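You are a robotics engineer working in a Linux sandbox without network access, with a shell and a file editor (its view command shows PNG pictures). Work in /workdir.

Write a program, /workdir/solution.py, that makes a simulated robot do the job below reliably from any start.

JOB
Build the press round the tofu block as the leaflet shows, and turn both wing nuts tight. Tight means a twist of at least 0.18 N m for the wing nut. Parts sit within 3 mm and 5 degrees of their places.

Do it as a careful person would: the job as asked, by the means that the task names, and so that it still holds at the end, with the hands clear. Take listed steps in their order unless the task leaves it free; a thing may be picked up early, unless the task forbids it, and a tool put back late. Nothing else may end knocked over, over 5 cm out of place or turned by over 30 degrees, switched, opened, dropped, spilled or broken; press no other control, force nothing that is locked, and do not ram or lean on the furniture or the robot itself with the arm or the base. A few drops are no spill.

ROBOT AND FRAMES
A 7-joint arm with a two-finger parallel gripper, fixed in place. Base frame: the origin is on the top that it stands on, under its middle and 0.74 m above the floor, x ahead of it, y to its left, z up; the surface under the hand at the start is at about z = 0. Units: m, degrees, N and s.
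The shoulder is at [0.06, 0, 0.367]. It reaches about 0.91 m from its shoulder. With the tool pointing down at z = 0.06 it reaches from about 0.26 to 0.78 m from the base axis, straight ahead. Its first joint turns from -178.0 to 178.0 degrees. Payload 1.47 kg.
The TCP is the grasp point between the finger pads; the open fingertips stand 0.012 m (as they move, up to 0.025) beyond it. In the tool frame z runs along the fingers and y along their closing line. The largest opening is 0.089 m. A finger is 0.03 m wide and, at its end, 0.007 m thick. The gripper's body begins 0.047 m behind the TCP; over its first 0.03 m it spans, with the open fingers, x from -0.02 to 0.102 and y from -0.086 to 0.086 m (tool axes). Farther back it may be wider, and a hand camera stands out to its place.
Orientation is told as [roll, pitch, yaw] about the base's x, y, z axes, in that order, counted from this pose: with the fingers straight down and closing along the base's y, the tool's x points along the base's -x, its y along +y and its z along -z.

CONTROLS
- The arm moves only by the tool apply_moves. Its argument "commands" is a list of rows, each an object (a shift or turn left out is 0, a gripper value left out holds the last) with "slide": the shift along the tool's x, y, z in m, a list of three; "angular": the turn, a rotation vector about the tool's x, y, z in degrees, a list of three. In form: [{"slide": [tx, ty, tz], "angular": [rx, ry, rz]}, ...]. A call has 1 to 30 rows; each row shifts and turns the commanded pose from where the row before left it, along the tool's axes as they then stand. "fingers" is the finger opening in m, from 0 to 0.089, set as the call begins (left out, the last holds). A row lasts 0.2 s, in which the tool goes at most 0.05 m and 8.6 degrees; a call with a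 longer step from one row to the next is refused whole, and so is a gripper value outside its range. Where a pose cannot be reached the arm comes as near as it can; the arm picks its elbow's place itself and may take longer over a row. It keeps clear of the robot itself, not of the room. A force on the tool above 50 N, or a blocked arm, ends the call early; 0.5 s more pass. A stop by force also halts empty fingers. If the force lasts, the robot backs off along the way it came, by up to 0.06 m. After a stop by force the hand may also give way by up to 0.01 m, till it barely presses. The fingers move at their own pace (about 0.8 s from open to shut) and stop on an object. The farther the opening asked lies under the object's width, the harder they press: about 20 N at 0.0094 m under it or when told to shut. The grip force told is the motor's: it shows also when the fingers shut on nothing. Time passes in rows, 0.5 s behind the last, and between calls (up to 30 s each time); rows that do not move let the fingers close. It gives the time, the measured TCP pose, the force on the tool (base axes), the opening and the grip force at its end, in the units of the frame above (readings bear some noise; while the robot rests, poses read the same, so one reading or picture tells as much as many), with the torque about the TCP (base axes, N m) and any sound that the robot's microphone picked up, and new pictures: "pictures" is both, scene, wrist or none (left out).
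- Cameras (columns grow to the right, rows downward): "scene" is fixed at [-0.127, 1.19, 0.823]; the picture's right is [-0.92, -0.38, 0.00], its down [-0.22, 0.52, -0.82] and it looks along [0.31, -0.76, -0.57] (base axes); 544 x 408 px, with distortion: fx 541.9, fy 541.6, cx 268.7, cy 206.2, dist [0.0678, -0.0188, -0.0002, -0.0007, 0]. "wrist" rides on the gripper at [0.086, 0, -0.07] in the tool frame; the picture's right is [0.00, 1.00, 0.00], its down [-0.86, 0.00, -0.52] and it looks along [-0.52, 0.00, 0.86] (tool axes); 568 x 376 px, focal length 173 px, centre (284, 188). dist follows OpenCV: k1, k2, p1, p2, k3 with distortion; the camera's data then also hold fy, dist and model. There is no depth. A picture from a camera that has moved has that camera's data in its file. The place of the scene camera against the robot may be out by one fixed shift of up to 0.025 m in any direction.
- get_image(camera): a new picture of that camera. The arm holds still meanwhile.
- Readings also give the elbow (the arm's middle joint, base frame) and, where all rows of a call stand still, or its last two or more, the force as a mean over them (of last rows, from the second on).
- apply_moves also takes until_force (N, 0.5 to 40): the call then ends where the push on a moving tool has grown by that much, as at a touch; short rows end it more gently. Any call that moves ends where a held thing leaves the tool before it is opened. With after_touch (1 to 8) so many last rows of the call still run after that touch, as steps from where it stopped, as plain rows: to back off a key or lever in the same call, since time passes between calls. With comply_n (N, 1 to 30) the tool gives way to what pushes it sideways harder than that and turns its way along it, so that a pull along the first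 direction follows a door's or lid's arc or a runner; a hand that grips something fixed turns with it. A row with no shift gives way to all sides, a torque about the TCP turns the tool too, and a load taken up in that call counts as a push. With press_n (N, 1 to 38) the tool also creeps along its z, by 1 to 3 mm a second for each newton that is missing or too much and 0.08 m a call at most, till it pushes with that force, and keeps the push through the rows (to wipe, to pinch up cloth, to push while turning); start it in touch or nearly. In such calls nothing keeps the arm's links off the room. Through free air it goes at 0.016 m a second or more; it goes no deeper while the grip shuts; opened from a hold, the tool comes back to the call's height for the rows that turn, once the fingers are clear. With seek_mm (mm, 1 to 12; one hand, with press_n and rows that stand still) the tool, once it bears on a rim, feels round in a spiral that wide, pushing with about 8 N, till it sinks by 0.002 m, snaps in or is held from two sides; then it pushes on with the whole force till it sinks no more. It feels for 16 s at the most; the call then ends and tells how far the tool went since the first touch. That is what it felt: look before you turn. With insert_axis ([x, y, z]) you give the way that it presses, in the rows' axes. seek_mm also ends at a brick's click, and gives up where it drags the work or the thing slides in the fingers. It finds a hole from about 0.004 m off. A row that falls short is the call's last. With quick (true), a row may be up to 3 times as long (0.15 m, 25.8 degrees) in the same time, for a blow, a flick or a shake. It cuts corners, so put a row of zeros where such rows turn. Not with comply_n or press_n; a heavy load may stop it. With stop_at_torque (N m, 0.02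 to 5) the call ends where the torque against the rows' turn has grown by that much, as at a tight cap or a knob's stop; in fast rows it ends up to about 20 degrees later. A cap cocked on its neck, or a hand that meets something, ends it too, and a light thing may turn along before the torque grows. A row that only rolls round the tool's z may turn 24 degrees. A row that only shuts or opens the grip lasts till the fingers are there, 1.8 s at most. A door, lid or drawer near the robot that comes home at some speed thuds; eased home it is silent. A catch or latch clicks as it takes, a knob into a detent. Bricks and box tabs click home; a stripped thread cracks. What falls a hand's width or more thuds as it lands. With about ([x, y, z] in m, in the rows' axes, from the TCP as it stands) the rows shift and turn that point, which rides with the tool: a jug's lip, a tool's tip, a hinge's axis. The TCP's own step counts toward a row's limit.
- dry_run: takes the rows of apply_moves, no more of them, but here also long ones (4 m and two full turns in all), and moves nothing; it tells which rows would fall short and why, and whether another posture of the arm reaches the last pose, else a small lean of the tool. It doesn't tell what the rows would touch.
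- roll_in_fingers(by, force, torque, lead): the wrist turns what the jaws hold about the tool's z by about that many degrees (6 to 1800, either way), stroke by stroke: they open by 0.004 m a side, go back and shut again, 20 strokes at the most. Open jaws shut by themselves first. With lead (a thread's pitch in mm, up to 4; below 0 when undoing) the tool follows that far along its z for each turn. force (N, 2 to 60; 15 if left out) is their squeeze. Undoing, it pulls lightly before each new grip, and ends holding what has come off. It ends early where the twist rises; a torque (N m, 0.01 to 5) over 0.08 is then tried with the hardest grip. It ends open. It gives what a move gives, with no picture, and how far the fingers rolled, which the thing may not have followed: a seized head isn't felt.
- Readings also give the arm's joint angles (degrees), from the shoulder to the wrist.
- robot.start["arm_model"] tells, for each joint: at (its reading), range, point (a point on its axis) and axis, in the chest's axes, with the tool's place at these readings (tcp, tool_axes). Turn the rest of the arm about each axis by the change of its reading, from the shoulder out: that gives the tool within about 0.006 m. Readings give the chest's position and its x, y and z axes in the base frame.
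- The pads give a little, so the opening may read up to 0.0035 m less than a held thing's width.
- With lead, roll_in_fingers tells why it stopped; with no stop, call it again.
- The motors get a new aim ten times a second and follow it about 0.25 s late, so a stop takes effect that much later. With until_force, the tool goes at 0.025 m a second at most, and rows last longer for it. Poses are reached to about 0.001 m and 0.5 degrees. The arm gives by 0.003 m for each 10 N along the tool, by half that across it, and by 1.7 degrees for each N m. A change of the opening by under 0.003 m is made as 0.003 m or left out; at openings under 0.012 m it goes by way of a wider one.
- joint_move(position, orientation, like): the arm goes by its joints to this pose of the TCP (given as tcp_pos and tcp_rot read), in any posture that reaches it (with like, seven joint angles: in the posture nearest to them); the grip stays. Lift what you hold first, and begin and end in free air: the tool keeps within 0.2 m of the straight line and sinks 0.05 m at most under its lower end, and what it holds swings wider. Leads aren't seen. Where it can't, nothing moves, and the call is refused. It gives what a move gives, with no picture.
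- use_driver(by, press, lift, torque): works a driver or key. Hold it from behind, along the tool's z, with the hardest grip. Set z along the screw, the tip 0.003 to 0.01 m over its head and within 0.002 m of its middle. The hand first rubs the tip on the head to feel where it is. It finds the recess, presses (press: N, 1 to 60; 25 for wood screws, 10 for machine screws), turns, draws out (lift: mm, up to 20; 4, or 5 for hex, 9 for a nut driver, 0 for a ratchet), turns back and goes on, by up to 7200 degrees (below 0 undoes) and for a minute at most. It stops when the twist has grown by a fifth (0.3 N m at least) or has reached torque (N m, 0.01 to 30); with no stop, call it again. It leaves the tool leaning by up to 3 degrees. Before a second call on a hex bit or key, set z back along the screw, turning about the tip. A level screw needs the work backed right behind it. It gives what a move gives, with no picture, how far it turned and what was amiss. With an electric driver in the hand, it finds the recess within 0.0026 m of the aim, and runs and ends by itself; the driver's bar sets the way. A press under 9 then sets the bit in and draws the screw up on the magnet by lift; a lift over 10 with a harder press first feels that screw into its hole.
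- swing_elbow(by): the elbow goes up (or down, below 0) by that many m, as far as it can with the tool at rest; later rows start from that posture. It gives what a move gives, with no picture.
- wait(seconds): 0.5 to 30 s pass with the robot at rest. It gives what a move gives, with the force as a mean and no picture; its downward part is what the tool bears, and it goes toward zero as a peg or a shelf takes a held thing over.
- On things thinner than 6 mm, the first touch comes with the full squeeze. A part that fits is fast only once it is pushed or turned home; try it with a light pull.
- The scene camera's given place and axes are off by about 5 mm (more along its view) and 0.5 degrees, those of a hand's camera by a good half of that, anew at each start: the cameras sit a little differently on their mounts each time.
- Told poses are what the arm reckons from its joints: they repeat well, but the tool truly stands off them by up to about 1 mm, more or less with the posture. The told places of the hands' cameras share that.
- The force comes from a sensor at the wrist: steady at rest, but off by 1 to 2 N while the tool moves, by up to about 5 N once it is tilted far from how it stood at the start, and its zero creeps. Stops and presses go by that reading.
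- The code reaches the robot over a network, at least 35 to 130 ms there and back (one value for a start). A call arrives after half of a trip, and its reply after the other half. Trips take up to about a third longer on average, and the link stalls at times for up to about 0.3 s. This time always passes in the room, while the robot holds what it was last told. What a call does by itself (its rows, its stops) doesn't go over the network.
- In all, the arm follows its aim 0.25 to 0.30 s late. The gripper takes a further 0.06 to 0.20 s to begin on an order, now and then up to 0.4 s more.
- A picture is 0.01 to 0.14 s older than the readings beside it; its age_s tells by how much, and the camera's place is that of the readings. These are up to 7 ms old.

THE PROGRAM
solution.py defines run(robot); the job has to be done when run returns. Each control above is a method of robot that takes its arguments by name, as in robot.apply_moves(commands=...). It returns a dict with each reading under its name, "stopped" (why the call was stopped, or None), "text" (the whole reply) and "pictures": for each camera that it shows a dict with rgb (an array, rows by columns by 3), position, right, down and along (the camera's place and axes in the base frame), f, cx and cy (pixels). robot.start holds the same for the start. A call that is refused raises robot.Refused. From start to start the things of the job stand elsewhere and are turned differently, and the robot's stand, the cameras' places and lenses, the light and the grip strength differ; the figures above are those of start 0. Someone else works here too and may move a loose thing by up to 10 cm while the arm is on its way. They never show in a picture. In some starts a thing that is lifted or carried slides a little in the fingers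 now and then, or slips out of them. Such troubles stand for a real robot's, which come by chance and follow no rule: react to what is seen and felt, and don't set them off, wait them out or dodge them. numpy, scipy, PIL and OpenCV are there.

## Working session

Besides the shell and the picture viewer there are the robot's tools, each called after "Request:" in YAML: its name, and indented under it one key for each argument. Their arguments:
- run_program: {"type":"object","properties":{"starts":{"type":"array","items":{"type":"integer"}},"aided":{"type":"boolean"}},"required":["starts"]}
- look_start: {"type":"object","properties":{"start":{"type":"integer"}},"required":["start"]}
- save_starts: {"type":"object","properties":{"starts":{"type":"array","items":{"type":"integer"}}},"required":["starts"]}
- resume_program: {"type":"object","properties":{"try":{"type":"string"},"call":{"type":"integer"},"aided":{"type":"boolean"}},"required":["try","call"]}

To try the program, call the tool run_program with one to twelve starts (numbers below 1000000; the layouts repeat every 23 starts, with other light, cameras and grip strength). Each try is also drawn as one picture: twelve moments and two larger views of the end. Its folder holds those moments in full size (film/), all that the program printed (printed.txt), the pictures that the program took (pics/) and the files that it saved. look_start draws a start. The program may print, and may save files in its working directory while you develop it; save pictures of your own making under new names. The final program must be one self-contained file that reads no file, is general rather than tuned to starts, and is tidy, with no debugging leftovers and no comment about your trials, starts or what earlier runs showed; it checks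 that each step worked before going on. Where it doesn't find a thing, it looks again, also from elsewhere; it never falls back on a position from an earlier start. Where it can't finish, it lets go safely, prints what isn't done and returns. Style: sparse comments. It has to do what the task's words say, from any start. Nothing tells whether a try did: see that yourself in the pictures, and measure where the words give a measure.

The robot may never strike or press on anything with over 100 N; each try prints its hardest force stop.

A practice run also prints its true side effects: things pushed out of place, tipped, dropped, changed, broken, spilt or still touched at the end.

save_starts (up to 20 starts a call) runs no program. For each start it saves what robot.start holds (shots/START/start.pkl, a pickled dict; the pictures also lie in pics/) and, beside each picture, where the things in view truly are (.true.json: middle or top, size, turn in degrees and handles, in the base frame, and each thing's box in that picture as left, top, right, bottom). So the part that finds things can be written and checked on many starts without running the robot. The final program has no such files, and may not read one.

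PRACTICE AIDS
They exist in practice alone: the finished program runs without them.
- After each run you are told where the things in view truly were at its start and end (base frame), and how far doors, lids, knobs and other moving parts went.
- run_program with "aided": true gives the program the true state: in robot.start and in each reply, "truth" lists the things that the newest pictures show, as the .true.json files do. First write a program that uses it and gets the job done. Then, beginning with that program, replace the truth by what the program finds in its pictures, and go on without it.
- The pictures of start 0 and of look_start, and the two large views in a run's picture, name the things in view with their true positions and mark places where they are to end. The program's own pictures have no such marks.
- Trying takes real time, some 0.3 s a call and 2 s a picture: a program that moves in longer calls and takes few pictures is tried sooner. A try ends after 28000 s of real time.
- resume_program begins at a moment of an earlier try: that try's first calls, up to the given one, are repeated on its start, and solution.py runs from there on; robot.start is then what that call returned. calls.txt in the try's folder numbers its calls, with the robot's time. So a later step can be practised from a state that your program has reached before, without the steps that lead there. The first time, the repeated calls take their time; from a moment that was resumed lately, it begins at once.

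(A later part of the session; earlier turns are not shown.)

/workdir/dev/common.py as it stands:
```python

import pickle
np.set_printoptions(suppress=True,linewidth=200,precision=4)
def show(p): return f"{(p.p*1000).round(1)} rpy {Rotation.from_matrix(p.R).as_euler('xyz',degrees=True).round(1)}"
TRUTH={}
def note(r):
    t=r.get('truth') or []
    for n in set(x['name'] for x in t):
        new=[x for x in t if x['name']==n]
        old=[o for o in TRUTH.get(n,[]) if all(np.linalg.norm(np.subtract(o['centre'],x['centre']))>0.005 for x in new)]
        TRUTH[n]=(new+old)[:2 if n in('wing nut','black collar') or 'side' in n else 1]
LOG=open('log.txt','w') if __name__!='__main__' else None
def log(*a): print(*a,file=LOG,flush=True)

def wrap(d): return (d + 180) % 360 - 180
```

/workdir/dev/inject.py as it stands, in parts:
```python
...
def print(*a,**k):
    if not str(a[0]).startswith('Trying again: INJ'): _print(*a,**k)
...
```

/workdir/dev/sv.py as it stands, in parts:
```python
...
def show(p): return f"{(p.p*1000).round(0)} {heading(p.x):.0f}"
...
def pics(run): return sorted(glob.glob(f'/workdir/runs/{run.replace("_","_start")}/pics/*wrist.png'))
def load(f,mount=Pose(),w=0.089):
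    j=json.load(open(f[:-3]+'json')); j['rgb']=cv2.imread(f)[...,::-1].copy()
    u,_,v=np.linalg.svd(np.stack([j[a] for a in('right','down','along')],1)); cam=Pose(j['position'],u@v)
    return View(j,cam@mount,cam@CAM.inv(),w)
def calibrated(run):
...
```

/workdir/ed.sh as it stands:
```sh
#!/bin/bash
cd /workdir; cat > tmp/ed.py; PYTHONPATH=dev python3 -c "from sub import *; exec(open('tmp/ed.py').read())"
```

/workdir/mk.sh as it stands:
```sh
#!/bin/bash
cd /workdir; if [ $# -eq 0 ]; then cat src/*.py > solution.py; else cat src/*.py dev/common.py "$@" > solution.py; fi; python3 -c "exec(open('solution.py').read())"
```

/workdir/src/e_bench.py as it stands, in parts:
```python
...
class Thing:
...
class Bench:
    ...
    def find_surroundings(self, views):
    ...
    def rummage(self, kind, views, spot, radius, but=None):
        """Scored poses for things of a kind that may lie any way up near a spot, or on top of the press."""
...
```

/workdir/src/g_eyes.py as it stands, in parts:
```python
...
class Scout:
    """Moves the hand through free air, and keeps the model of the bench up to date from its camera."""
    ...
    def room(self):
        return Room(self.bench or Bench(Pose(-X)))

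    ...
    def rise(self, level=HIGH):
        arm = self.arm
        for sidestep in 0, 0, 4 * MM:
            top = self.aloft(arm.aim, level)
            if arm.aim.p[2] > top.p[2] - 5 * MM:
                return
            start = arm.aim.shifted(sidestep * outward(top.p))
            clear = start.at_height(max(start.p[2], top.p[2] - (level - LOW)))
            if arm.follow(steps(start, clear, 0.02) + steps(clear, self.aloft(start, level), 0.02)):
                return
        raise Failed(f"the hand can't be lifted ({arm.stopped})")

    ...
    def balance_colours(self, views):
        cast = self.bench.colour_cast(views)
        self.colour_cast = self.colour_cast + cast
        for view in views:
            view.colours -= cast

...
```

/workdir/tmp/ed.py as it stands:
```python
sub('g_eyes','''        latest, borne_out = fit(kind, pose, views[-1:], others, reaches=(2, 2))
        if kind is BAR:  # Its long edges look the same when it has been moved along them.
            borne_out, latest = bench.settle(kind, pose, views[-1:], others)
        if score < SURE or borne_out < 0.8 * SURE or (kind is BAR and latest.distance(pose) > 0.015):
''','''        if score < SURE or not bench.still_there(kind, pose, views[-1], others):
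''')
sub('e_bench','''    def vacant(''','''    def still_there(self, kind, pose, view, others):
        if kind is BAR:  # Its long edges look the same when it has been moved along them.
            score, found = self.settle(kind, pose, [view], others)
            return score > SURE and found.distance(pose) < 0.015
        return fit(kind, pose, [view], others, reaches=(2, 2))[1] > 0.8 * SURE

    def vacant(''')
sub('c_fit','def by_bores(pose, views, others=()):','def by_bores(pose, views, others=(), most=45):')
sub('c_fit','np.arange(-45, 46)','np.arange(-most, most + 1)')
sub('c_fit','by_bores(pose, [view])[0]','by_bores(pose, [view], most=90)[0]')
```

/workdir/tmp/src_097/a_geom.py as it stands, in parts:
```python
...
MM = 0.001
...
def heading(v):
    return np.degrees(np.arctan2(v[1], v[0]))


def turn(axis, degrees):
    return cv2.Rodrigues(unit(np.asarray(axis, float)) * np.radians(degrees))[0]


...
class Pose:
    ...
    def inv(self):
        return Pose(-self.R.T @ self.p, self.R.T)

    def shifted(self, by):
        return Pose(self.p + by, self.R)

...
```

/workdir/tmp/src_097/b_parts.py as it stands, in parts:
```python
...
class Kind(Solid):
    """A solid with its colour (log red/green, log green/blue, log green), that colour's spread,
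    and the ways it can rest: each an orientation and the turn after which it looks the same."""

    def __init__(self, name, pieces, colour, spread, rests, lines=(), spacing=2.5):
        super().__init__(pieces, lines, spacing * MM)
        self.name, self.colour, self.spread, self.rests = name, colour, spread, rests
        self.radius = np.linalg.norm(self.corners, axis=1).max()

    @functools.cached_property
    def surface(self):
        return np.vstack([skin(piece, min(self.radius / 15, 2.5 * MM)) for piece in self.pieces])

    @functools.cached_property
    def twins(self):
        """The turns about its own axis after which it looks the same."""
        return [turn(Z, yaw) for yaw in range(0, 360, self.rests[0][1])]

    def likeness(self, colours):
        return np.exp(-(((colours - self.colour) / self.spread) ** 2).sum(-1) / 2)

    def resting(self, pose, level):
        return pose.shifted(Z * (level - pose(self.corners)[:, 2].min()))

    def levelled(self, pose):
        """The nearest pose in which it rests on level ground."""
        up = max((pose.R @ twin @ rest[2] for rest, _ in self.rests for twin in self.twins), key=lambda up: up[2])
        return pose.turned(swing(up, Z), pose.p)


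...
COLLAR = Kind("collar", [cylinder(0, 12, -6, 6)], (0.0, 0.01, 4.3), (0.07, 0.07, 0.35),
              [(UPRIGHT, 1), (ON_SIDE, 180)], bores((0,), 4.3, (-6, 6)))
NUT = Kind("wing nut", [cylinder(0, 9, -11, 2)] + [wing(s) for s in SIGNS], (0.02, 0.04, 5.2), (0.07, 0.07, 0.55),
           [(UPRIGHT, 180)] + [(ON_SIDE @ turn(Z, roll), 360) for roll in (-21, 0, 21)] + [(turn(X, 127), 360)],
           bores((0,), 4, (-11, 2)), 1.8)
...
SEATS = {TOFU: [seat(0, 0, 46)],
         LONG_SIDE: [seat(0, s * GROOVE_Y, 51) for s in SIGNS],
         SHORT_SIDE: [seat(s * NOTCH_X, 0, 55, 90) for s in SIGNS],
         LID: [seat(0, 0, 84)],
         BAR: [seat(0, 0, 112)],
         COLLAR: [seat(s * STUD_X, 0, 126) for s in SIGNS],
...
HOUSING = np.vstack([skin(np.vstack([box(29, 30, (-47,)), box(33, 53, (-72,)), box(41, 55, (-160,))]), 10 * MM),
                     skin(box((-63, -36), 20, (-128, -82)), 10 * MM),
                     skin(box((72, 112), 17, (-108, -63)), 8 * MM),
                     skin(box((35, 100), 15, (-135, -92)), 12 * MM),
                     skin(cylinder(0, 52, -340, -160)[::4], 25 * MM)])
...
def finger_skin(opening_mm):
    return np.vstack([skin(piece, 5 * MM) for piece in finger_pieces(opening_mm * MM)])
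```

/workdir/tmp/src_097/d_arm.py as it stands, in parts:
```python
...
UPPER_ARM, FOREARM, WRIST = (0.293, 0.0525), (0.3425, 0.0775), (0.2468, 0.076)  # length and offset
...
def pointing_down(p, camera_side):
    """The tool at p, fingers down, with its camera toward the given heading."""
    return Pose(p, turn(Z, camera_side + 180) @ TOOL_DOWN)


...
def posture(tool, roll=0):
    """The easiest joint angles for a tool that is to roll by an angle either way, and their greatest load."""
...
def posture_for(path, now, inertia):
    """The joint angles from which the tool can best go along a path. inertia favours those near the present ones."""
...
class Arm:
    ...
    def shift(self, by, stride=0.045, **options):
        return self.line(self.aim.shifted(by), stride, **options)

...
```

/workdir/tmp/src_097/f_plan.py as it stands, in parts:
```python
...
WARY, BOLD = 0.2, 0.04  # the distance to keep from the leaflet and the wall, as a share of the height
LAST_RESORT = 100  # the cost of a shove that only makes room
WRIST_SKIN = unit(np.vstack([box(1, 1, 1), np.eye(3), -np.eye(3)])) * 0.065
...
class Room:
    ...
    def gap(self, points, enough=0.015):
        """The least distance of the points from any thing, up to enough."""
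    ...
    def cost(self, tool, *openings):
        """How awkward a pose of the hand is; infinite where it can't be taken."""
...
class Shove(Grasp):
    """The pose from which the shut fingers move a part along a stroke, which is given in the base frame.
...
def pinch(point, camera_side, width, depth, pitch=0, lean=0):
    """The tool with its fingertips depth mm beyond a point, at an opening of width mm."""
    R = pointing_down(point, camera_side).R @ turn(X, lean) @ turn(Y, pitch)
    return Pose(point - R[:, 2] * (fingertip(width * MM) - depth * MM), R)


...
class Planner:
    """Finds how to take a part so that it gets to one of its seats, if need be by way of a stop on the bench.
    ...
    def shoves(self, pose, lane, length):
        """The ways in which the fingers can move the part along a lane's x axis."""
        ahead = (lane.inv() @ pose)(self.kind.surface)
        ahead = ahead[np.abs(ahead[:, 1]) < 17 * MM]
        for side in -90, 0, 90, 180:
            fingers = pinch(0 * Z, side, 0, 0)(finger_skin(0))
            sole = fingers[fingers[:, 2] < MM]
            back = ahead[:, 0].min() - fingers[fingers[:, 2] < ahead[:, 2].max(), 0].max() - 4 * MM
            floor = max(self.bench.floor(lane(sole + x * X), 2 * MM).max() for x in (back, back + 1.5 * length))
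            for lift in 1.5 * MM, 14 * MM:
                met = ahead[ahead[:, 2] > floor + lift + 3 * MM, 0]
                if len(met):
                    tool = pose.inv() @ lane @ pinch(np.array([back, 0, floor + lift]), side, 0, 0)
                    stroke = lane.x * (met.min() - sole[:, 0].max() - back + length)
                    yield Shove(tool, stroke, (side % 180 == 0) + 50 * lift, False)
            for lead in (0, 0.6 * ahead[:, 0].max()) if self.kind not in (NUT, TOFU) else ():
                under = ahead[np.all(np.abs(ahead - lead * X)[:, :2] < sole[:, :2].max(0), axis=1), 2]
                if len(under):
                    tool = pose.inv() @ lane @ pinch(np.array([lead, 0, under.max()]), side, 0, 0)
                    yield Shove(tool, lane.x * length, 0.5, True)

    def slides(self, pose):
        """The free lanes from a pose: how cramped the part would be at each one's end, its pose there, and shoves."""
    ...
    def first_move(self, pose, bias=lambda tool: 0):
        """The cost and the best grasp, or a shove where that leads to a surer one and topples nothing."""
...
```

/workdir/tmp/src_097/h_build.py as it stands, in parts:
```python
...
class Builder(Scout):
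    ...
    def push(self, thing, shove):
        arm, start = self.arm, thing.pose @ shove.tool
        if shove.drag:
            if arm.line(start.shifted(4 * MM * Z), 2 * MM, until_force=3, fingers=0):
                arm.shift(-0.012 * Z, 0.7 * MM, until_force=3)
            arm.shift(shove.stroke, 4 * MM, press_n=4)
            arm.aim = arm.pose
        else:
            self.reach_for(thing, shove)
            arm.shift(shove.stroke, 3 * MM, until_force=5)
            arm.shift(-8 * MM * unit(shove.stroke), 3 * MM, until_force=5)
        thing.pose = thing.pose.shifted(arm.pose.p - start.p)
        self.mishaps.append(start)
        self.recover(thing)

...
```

View /workdir/tmp/n.png

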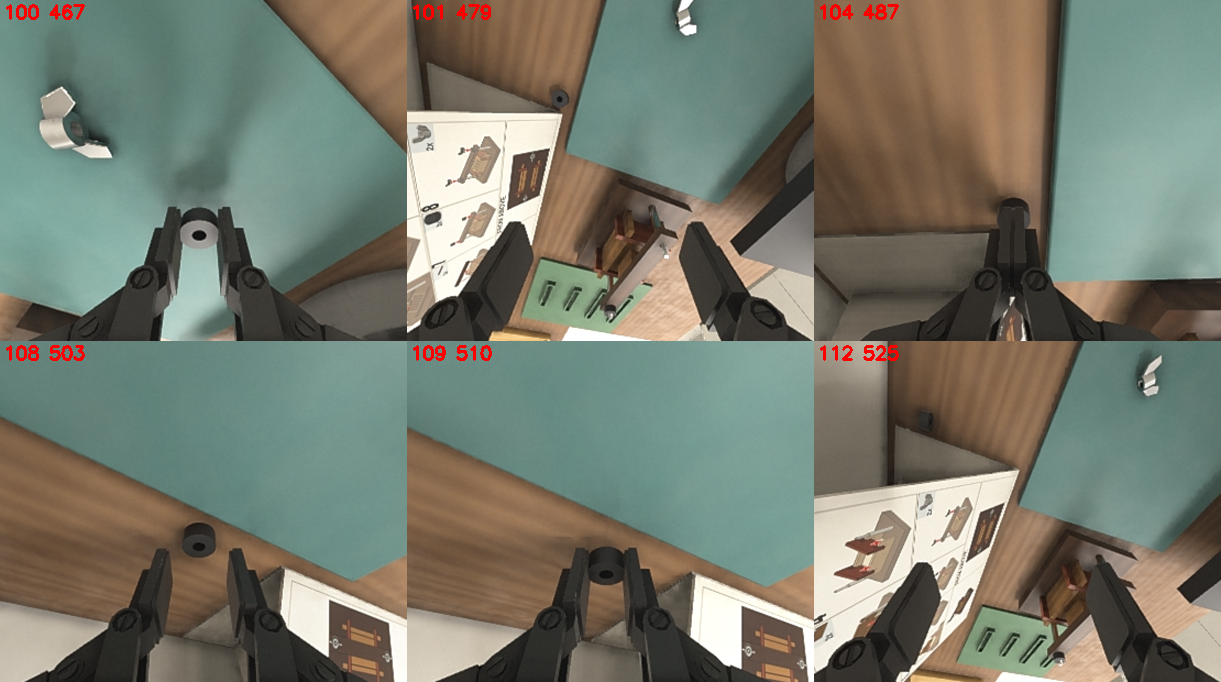

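```bash
cd /workdir && ./ed.sh <<'E'
sub('f_plan','''                if len(under):
                    tool = pose.inv() @ lane @ pinch(np.array([lead, 0, under.max()]), side, 0, 0)
                    yield Shove(tool, lane.x * length, 0.5, True)
''','''                for lean in DRAG_LEANS[self.room.caution] if len(under) else ():
                    tool = pose.inv() @ lane @ bearing_on([lead, 0, under.max()], side, lean)
                    yield Shove(tool, lane.x * length, 0.5 + lean / 10, True)
''')
sub('f_plan','''LAST_RESORT = 100''','''DRAG_LEANS = {WARY: (0,), BOLD: (0, 25, 45)}  # A leaning hand gets into corners.
LAST_RESORT = 100''')
sub('f_plan','''@functools.cache
def upright_grasps''','''def bearing_on(point, camera_side, lean):
    """The tool with its shut fingertips on a point, leaning toward x."""
    tool = Pose(R=turn(Y, lean)) @ pinch(0 * Z, camera_side, 0, 0)
    fingers = tool(finger_skin(0))
    return tool.shifted(point - fingers[fingers[:, 2] < fingers[:, 2].min() + 0.1 * MM].mean(0))


@functools.cache
def upright_grasps''')
E
grep -n "def finger_skin" -A14 src/*.py | cut -d- -f3-; grep -n "^HOUSING" -A3 src/*.py | cut -c1-200
cat > dev/t80.py <<'E'
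from sv import *
import time
base,mount,V=calibrated('097_256'); fs=pics('097_256')
s=Scout.__new__(Scout); s.bench=b=Bench(base); s.colour_cast=0; s.balance_colours(V); b.find_surroundings(V); s.balance_colours(V)
for k in SEATS:
    for seat in SEATS[k]:
        if k not in (NUT,COLLAR) or k is COLLAR and (base@seat).p[1]>0.35: b.seated.append(Thing(k,base@seat))
print([(show(p)) for k,p in b.fixtures])
def ld(i):
    v=load(fs[i],mount); v.colours-=s.colour_cast; return v
W=[ld(112),ld(113)]
sc,p=max(b.rummage(COLLAR,W,np.array([.638,.098,0]),0.05),key=first); print(sc,show(p),p.z)
for p in [p]+[Pose([x,y,.006]) for x,y in ((.62,.098),(.66,.105),(.56,.106),(.67,0.0),(.6,.555))]:
    th=Thing(COLLAR,p); b.loose=[th]; t0=time.time(); c,g=Planner(b,th).first_move(p)
    if g is None: print(show(p),'none',time.time()-t0); continue
    t=p@g.tool; print(show(p),'plan',round(c,1),type(g).__name__,round(g.cost,1),show(t),t.z.round(2),getattr(g,'stroke',None),getattr(g,'drag',None),round(time.time()-t0,1))
E
cd dev && python3 t80.py; python3 - <<'E'
from sv import *
for p,h in (([.312,-.042,.11],-78),([.312,-.042,.06],-78),([.312,-.042,.03],-78),([.312,-.042,.2],-78)):
    t=pointing_down(np.array(p),h); print(heading(t.x),posture(t))
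print(posture_for([pointing_down(np.array([.312,-.042,z]),-78) for z in (.2,.15,.1,.05,.03)],np.array([30,-10,0,120,0,70,0.]),0.3))
E
```

```text
src/b_parts.py:154:def finger_skin(opening_mm):
    return np.vstack([skin(piece, 5 * MM) for piece in finger_pieces(opening_mm * MM)])
src/b_parts.py:146:HOUSING = np.vstack([skin(np.vstack([box(29, 30, (-47,)), box(33, 53, (-72,)), box(41, 55, (-160,))]), 10 * MM),
src/b_parts.py-147-                     skin(box((-63, -36), 20, (-128, -82)), 10 * MM),
src/b_parts.py-148-                     skin(box((72, 112), 17, (-108, -63)), 8 * MM),
src/b_parts.py-149-                     skin(box((35, 100), 15, (-135, -92)), 12 * MM),
['[0. 0. 0.] 0', '[591. 335.   0.] -90']
0.7537491160859036 [638.  99.  12.] 96 [0.995 0.103 0.   ]
[638.  99.  12.] 96 none 12.915492296218872
[620.  98.   6.] 0 plan 9.4 Shove 6.5 [615.  79.  34.] 165 [ 0.18  0.68 -0.71] [-0.016 -0.058  0.   ] True 13.6
[660. 105.   6.] 0 none 10.463473558425903
[560. 106.   6.] 0 plan 37.8 Grasp 24.2 [560.  82.  29.] -90 [ 0.    0.5  -0.87] None None 12.3
[670.   0.   6.] 0 plan 38.4 Grasp 24.4 [646.   0.  29.] 180 [ 0.5  -0.   -0.87] None None 12.1
[600. 555.   6.] 0 none 3.9988081455230713
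-78.00000000000001 (array([-59.98 ,  23.381,  62.946, 146.801, 134.849, -29.901, -60.   ]), np.float64(0.95))
-78.00000000000001 (array([ 49.638,  16.259, -41.423, 163.675,  69.745,  11.388,  18.   ]), np.float64(0.9709242657290149))
-78.00000000000001 (array([ 44.223,  26.803, -33.747, 157.569,  91.369,  14.511,   0.   ]), np.float64(0.8918248427993051))
-78.00000000000001 (array([ 86.252, -23.439, -81.552, 142.908, 146.743, -45.845, -72.   ]), np.float64(0.95))
[-101.308   -7.893   86.639  140.528 -167.834  -40.58  -126.   ]
```

```bash
cd /workdir/dev && sed -n '1,12p' t80.py > t81.py && cat >> t81.py <<'E'
for p in (p,Pose([.6,.555,.006])):
  th=Thing(COLLAR,p); b.loose=[th]; P=Planner(b,th,(),BOLD); R=[]
  for cr,end,shoves in P.slides(p):
    for g in shoves:
        if not g.drag or abs(np.linalg.norm(g.stroke)-0.025)>1e-3: continue
        t=p@g.tool; j,st=posture(t)
        w=P.room.gap(t(WRIST_SKIN - WRIST[0] * Z - WRIST[1] * turn(Z, -j[6])[:, 0])) if j is not None else -1
        gs=[P.room.gap(t(finger_skin(0))),P.room.gap(t(HOUSING)),w]
        R.append((min(gs[:2]),round(heading(g.stroke)),round(heading(t.x)),t.z.round(2),np.round(gs,4)*1000,round(st,2),P.room.cost(t,0)))
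  print(len(R))
  for r in sorted(R,key=first)[::-1][:8]: print(r[1:])
E
python3 t81.py; python3 - <<'E'
from sv import *
f=finger_skin(0)*1000
for z in range(25,-60,-10):
    m=f[(f[:,2]<=z+1)&(f[:,2]>z-9)]
    if len(m): print(z,m.min(0).round(1),m.max(0).round(1))
E
```

```text
['[0. 0. 0.] 0', '[591. 335.   0.] -90']
0.7537491160859036 [638.  99.  12.] 96 [0.995 0.103 0.   ]
288
(-114, 156, array([ 0.29,  0.65, -0.71]), array([ 2.5, -0.1, 15. ]), np.float64(0.76), inf)
(-129, 141, array([ 0.45,  0.55, -0.71]), array([-0.9,  3.1, 15. ]), np.float64(0.72), inf)
(-144, -54, array([ 0.57,  0.42, -0.71]), array([-3.7, -1.3, 15. ]), np.float64(0.75), inf)
(-144, 126, array([ 0.57,  0.42, -0.71]), array([-3.7, -1.9, 15. ]), np.float64(0.75), inf)
(-114, 156, array([ 0.29,  0.65, -0.71]), array([-4.8, -3.4, 15. ]), np.float64(0.76), inf)
(-114, -114, array([ 0.29,  0.65, -0.71]), array([-5. , -0.2, 15. ]), np.float64(0.45), inf)
(-129, -129, array([ 0.45,  0.55, -0.71]), array([-5.1,  5.9, 15. ]), np.float64(0.58), inf)
(-129, 141, array([ 0.45,  0.55, -0.71]), array([-6.8, -1.8, 15. ]), np.float64(0.73), inf)
0
25 [-15.  -7.  18.] [15.   7.  24.3]
15 [-15.  -13.   10.3] [12.9 13.  14.8]
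5 [-15.  -14.5   0.7] [12.9 14.5  5.4]
-5 [-15.  -16.5 -13.5] [12.9 16.5 -4. ]
-15 [-15.  -22.3 -23.8] [ 15.   22.3 -14.7]
-25 [-15.  -39.  -33.7] [ 15.   39.  -24.1]
-35 [-15.  -54.1 -43.7] [ 15.   54.1 -34.1]
-45 [-15.  -51.9 -53.9] [ 15.   51.9 -44.2]
-55 [-15.  -49.6 -63.9] [ 15.   49.6 -54.2]
```

```bash
cd /workdir && ./ed.sh <<'E'
sub('f_plan','BOLD: (0, 25, 45)}','BOLD: (0, 30, 45, 55)}')
sub('h_build','arm.shift(shove.stroke, 4 * MM, press_n=4)','arm.shift(shove.stroke, 4 * MM, press_n=4, insert_axis=(-arm.aim.R[2]).tolist())')
sub('g_eyes','''can't be lifted ({arm.stopped})''','''can't be lifted ({arm.stopped or 'out of reach'})''')
E
cd dev && python3 t80.py; cat trace.py | head -70
```

```text
['[0. 0. 0.] 0', '[591. 335.   0.] -90']
0.7537491160859036 [638.  99.  12.] 96 [0.995 0.103 0.   ]
[638.  99.  12.] 96 none 14.88118577003479
[620.  98.   6.] 0 plan 9.4 Shove 6.5 [615.  79.  34.] 165 [ 0.18  0.68 -0.71] [-0.016 -0.058  0.   ] True 14.0
[660. 105.   6.] 0 none 11.345464706420898
[560. 106.   6.] 0 plan 37.8 Grasp 24.2 [560.  82.  29.] -90 [ 0.    0.5  -0.87] None None 14.1
[670.   0.   6.] 0 plan 38.4 Grasp 24.4 [646.   0.  29.] 180 [ 0.5  -0.   -0.87] None None 13.4
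[600. 555.   6.] 0 none 4.121157169342041

import time as _t, traceback as _tb
_N0=[0]; _B=[None]; _V=[]; _depth=[0]
def _fmt(a):
    if isinstance(a,Pose): return show(a)
    if isinstance(a,Thing): return f'{getattr(a.kind,"name","?")} {show(a.pose)}'
    if isinstance(a,Kind): return a.name
    if isinstance(a,(float,np.floating)): return f'{a:.4g}'
    if isinstance(a,(int,str,bool,np.ndarray,np.bool_,type(None))): return str(a)
    if isinstance(a,tuple): return '('+', '.join(map(_fmt,a))+')'
    return '.'
_N={'tofu':'tofu block','lid':'press lid','bar':'press bar','collar':'black collar','wing nut':'wing nut','long side':'long mould side','short side':'short mould side','base':'tofu press base'}
_LAST={}
def _tr(th):
    T=[t for t in _LAST.get('truth') or [] if t['name']==_N.get(th.kind.name)]
    if not T: return ''
    t=min(T,key=lambda t:np.linalg.norm(th.pose.p-t['centre']))
    return f" TRUE d {((th.pose.p-t['centre'])*1000).round(1)} yaw {t['yaw']} tilt {t['tilt']}"
def _wrap(cls,name):
    f=getattr(cls,name)
    def g(self,*a,**k):
        _B[0]=self; ind=' '*_depth[0]; short=name in('recognise','inspect_grip','confirm','track_base')
        if not short: log(ind+'>',name,*[_fmt(x) for x in a],f'call {_LAST["n"]}')
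        if name in('mount_part','insert','screw_down','line_up','take','put_down','tighten','approach','recover','inspect_press'): _S[(_LAST['n'],name)]=_full(self,a)
        _depth[0]+=1
        try: r=f(self,*a,**k)
        except Exception as e: log(ind+'!',name,repr(e)[:200]); raise
        finally: _depth[0]-=1
        if name in('recognise',): log(ind+'=',name,_fmt(r),_fmt(a[0]),_tr(a[0]),f'v{len(_V)-1}')
        if name=='confirm': log(ind+'=',name,_fmt(r),show(self.bench.base.pose.inv()@a[0].pose),_tr(a[0]),f'v{len(_V)-1}')
        if name=='inspect_grip': log(ind+'=',name,_fmt(r),'vs grasp',show(self.grasp.tool@self.in_hand),_tr(self.held),f'v{len(_V)-1}')
        if name in('search_base','track_base'): log(ind+'=',name,_fmt(r),show(self.bench.base.pose),_tr(self.bench.base))
        if name in('survey_boards',):
            log(ind+'   cast',self.colour_cast)
            for t in self.bench.loose: log(ind+'   ',_fmt(t))
        if name=='look_round':
            for k,l in self.bench.leads.items():
                for s,p in list(apart(l,0.02))[:3]*bool(self.bench.missing(k)): log(ind+'= lead',f'{s:.2f}',_fmt(Thing(k,p)),_tr(Thing(k,p)),f'v{len(_V)-1}')
        if _V and name in('recognise','inspect_grip','track_base','confirm'): _V[-1]['after']=_state(self)
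        return r
    setattr(cls,name,g)
_S={}
_KN={id(v):k for k,v in globals().items() if isinstance(v,Solid)}
def _pp(p): return p and (p.p.tolist(),p.R.tolist())
def _full(s,a):
    b=s.bench; L=lambda ts:[(_KN[id(t.kind)],_pp(t.pose)) for t in ts]; g=s.grasp
    return dict(base=_pp(b.base.pose),boards=L(b.boards),fixtures=L(b.fixtures),loose=L(b.loose),seated=L(b.seated),mount=_pp(s.mount),cast=np.float64(s.colour_cast).tolist(),aim=_pp(s.arm.aim),
        held=b.loose.index(s.held) if s.held in b.loose else None,in_hand=_pp(s.in_hand),grasp=g and (_pp(g.tool),float(g.width),float(g.opening),bool(g.direct)),seat=[_pp(x) for x in a if isinstance(x,Pose)])
def _restore(s,d):
    L=lambda ts:[Thing(globals()[k.replace("LEAFLET","BACKDROP")],Pose(*p)) for k,p in ts]; b=s.bench=Bench(Pose(*d['base']))
    b.boards,b.fixtures,b.loose,b.seated=L(d['boards']),L(d['fixtures']),L(d['loose']),L(d['seated']); s.mount=Pose(*d['mount']); s.colour_cast=np.array(d.get('cast',0)); s.arm.aim=Pose(*d['aim'])
    if d['held'] is not None:
        s.held=b.loose[d['held']]; s.in_hand=Pose(*d['in_hand']); t,w,o,n=d['grasp']; s.grasp=Grasp(Pose(*t),w/MM,(o-w)/MM,0,n)
    _B[0]=s
    return [Pose(*p) for p in d['seat']]
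def _state(s): return s.bench and [(t.kind.name,t.pose.p,t.pose.R,t is getattr(s,'held',None)) for t in [s.bench.base]+s.bench.loose+s.bench.seated]
for _c in (Scout,)+tuple(Builder.__mro__[:-2]):
    for _n in list(_c.__dict__):
        if callable(_c.__dict__[_n]) and _n not in('__init__','risk','planner','look','rise','room','outline','hand','carry','come_close','finish','aloft','aim_at','check_grip','awkwardness','holding','height_over','release','withdraw','touch_down','parts_left','present_grasp','plan_search'): _wrap(_c,_n)
_look=Scout.look
def _lk(s):
    v=_look(s); h=getattr(s,'in_hand',None)
    _V.append(dict(png=cv2.imencode('.png',v.rgb)[1],f=v.focal,c=v.middle+0.5,cam=(v.camera.p,v.camera.R),tool=(v.tool.p,v.tool.R),w=v.opening,before=_state(s),cast=s.colour_cast,in_hand=h and (h.p,h.R),truth=_LAST.get('truth'))); return v
Scout.look=_lk
class _R:
    def __init__(s,r): s.r=r; s.start=r.start; s.Refused=r.Refused; _LAST['n']=_N0[0]
    def __getattr__(s,n):
        def f(**k):
            _LAST['n']+=1
            try: r=getattr(s.r,n)(**k)
```

```bash
cd /workdir/dev && python3 t81.py
```

```text
['[0. 0. 0.] 0', '[591. 335.   0.] -90']
0.7537491160859036 [638.  99.  12.] 96 [0.995 0.103 0.   ]
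384
(-114, 156, array([ 0.29,  0.65, -0.71]), array([ 2.5, -0.1, 15. ]), np.float64(0.76), inf)
(-129, 141, array([ 0.45,  0.55, -0.71]), array([-0.9,  3.1, 15. ]), np.float64(0.72), inf)
(-114, 66, array([ 0.33,  0.75, -0.57]), array([-1.5,  3.8, 15. ]), np.float64(0.87), inf)
(-114, -114, array([ 0.33,  0.75, -0.57]), array([-1.5,  7.1, 15. ]), np.float64(0.48), inf)
(-129, -129, array([ 0.52,  0.64, -0.57]), array([-2.1, 15. , 15. ]), np.float64(0.63), inf)
(-129, 51, array([ 0.52,  0.64, -0.57]), array([-2.1, -1.2, 15. ]), np.float64(0.88), inf)
(-144, -54, array([ 0.57,  0.42, -0.71]), array([-3.7, -1.3, 15. ]), np.float64(0.75), inf)
(-144, 126, array([ 0.57,  0.42, -0.71]), array([-3.7, -1.9, 15. ]), np.float64(0.75), inf)
0
```

```bash
cd /workdir && cp tmp/src_097/*.py src/ && ./mk.sh; cmp solution.py runs/098_start252/solution.py && cmp solution.py runs/097_start253/solution.py && echo "identical to the tested file"; python3 -m py_compile solution.py && grep -nE "truth|open\(|pickle|\.json|imwrite|imread" solution.py; sed -n 1,22p solution.py; echo; echo "finished: $(grep -l 'The press is built' runs/09[78]_*/printed.txt | wc -l) of $(ls -d runs/09[78]_* | wc -l)"; echo "with a slip or drop: $(grep -lE "left the tool|isn't in the fingers" runs/09[78]_*/printed.txt | wc -l)"; cat runs/09[78]_*/printed.txt | cut -c1-75 | sort | uniq -c | sort -rn
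```

```text
identical to the tested file
"""Builds the tofu press in the leaflet's order and tightens both wing nuts."""
import contextlib
import functools
import itertools

import cv2
import numpy as np
from scipy.spatial import ConvexHull
from scipy.spatial.distance import cdist
from scipy.spatial.transform import Rotation

MM = 0.001
X, Y, Z = np.eye(3)


# ---------------------------------------------------------------- geometry

def first(pair):
    return pair[0]


def second(pair):

finished: 22 of 23
with a slip or drop: 15
     22 The press is built and both wing nuts are tight.
     19 Trying again: the collar can't be gripped where it lies.
     15 Trying again: the arm stopped on its way (the held thing left the tool; the
      9 Trying again: the wing nut isn't in the fingers.
      4 Trying again: the wing nut didn't take the thread.
      4 Trying again: the short side isn't in the fingers.
      4 Trying again: the hand didn't get there (out of reach).
      4 Trying again: the collar isn't where it was.
      4 Trying again: the bar isn't where it was.
      3 Trying again: the tofu isn't where it was.
      3 Trying again: the long side isn't in the fingers.
      2 Trying again: the short side didn't go in.
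      2 Trying again: the hand can't be lifted (None).
      2 Trying again: the fingers didn't get down to the lid.
      2 Trying again: the bar isn't in the fingers.
      1 Trying again: the wing nut isn't where it was.
      1 Trying again: the tofu isn't in the fingers.
      1 Trying again: the tofu doesn't sit right.
      1 Trying again: the lid isn't where it was.
      1 Trying again: the hand didn't get there (stopped in row 5: the held thing l
      1 Trying again: the hand didn't get there (stopped in row 1: the held thing l
      1 Trying again: the fingers didn't get down to the bar.
      1 Trying again: the collar isn't in the fingers.
      1 Stopped: the collar couldn't be fitted. Not done: collar, wing nut, wing nu
```

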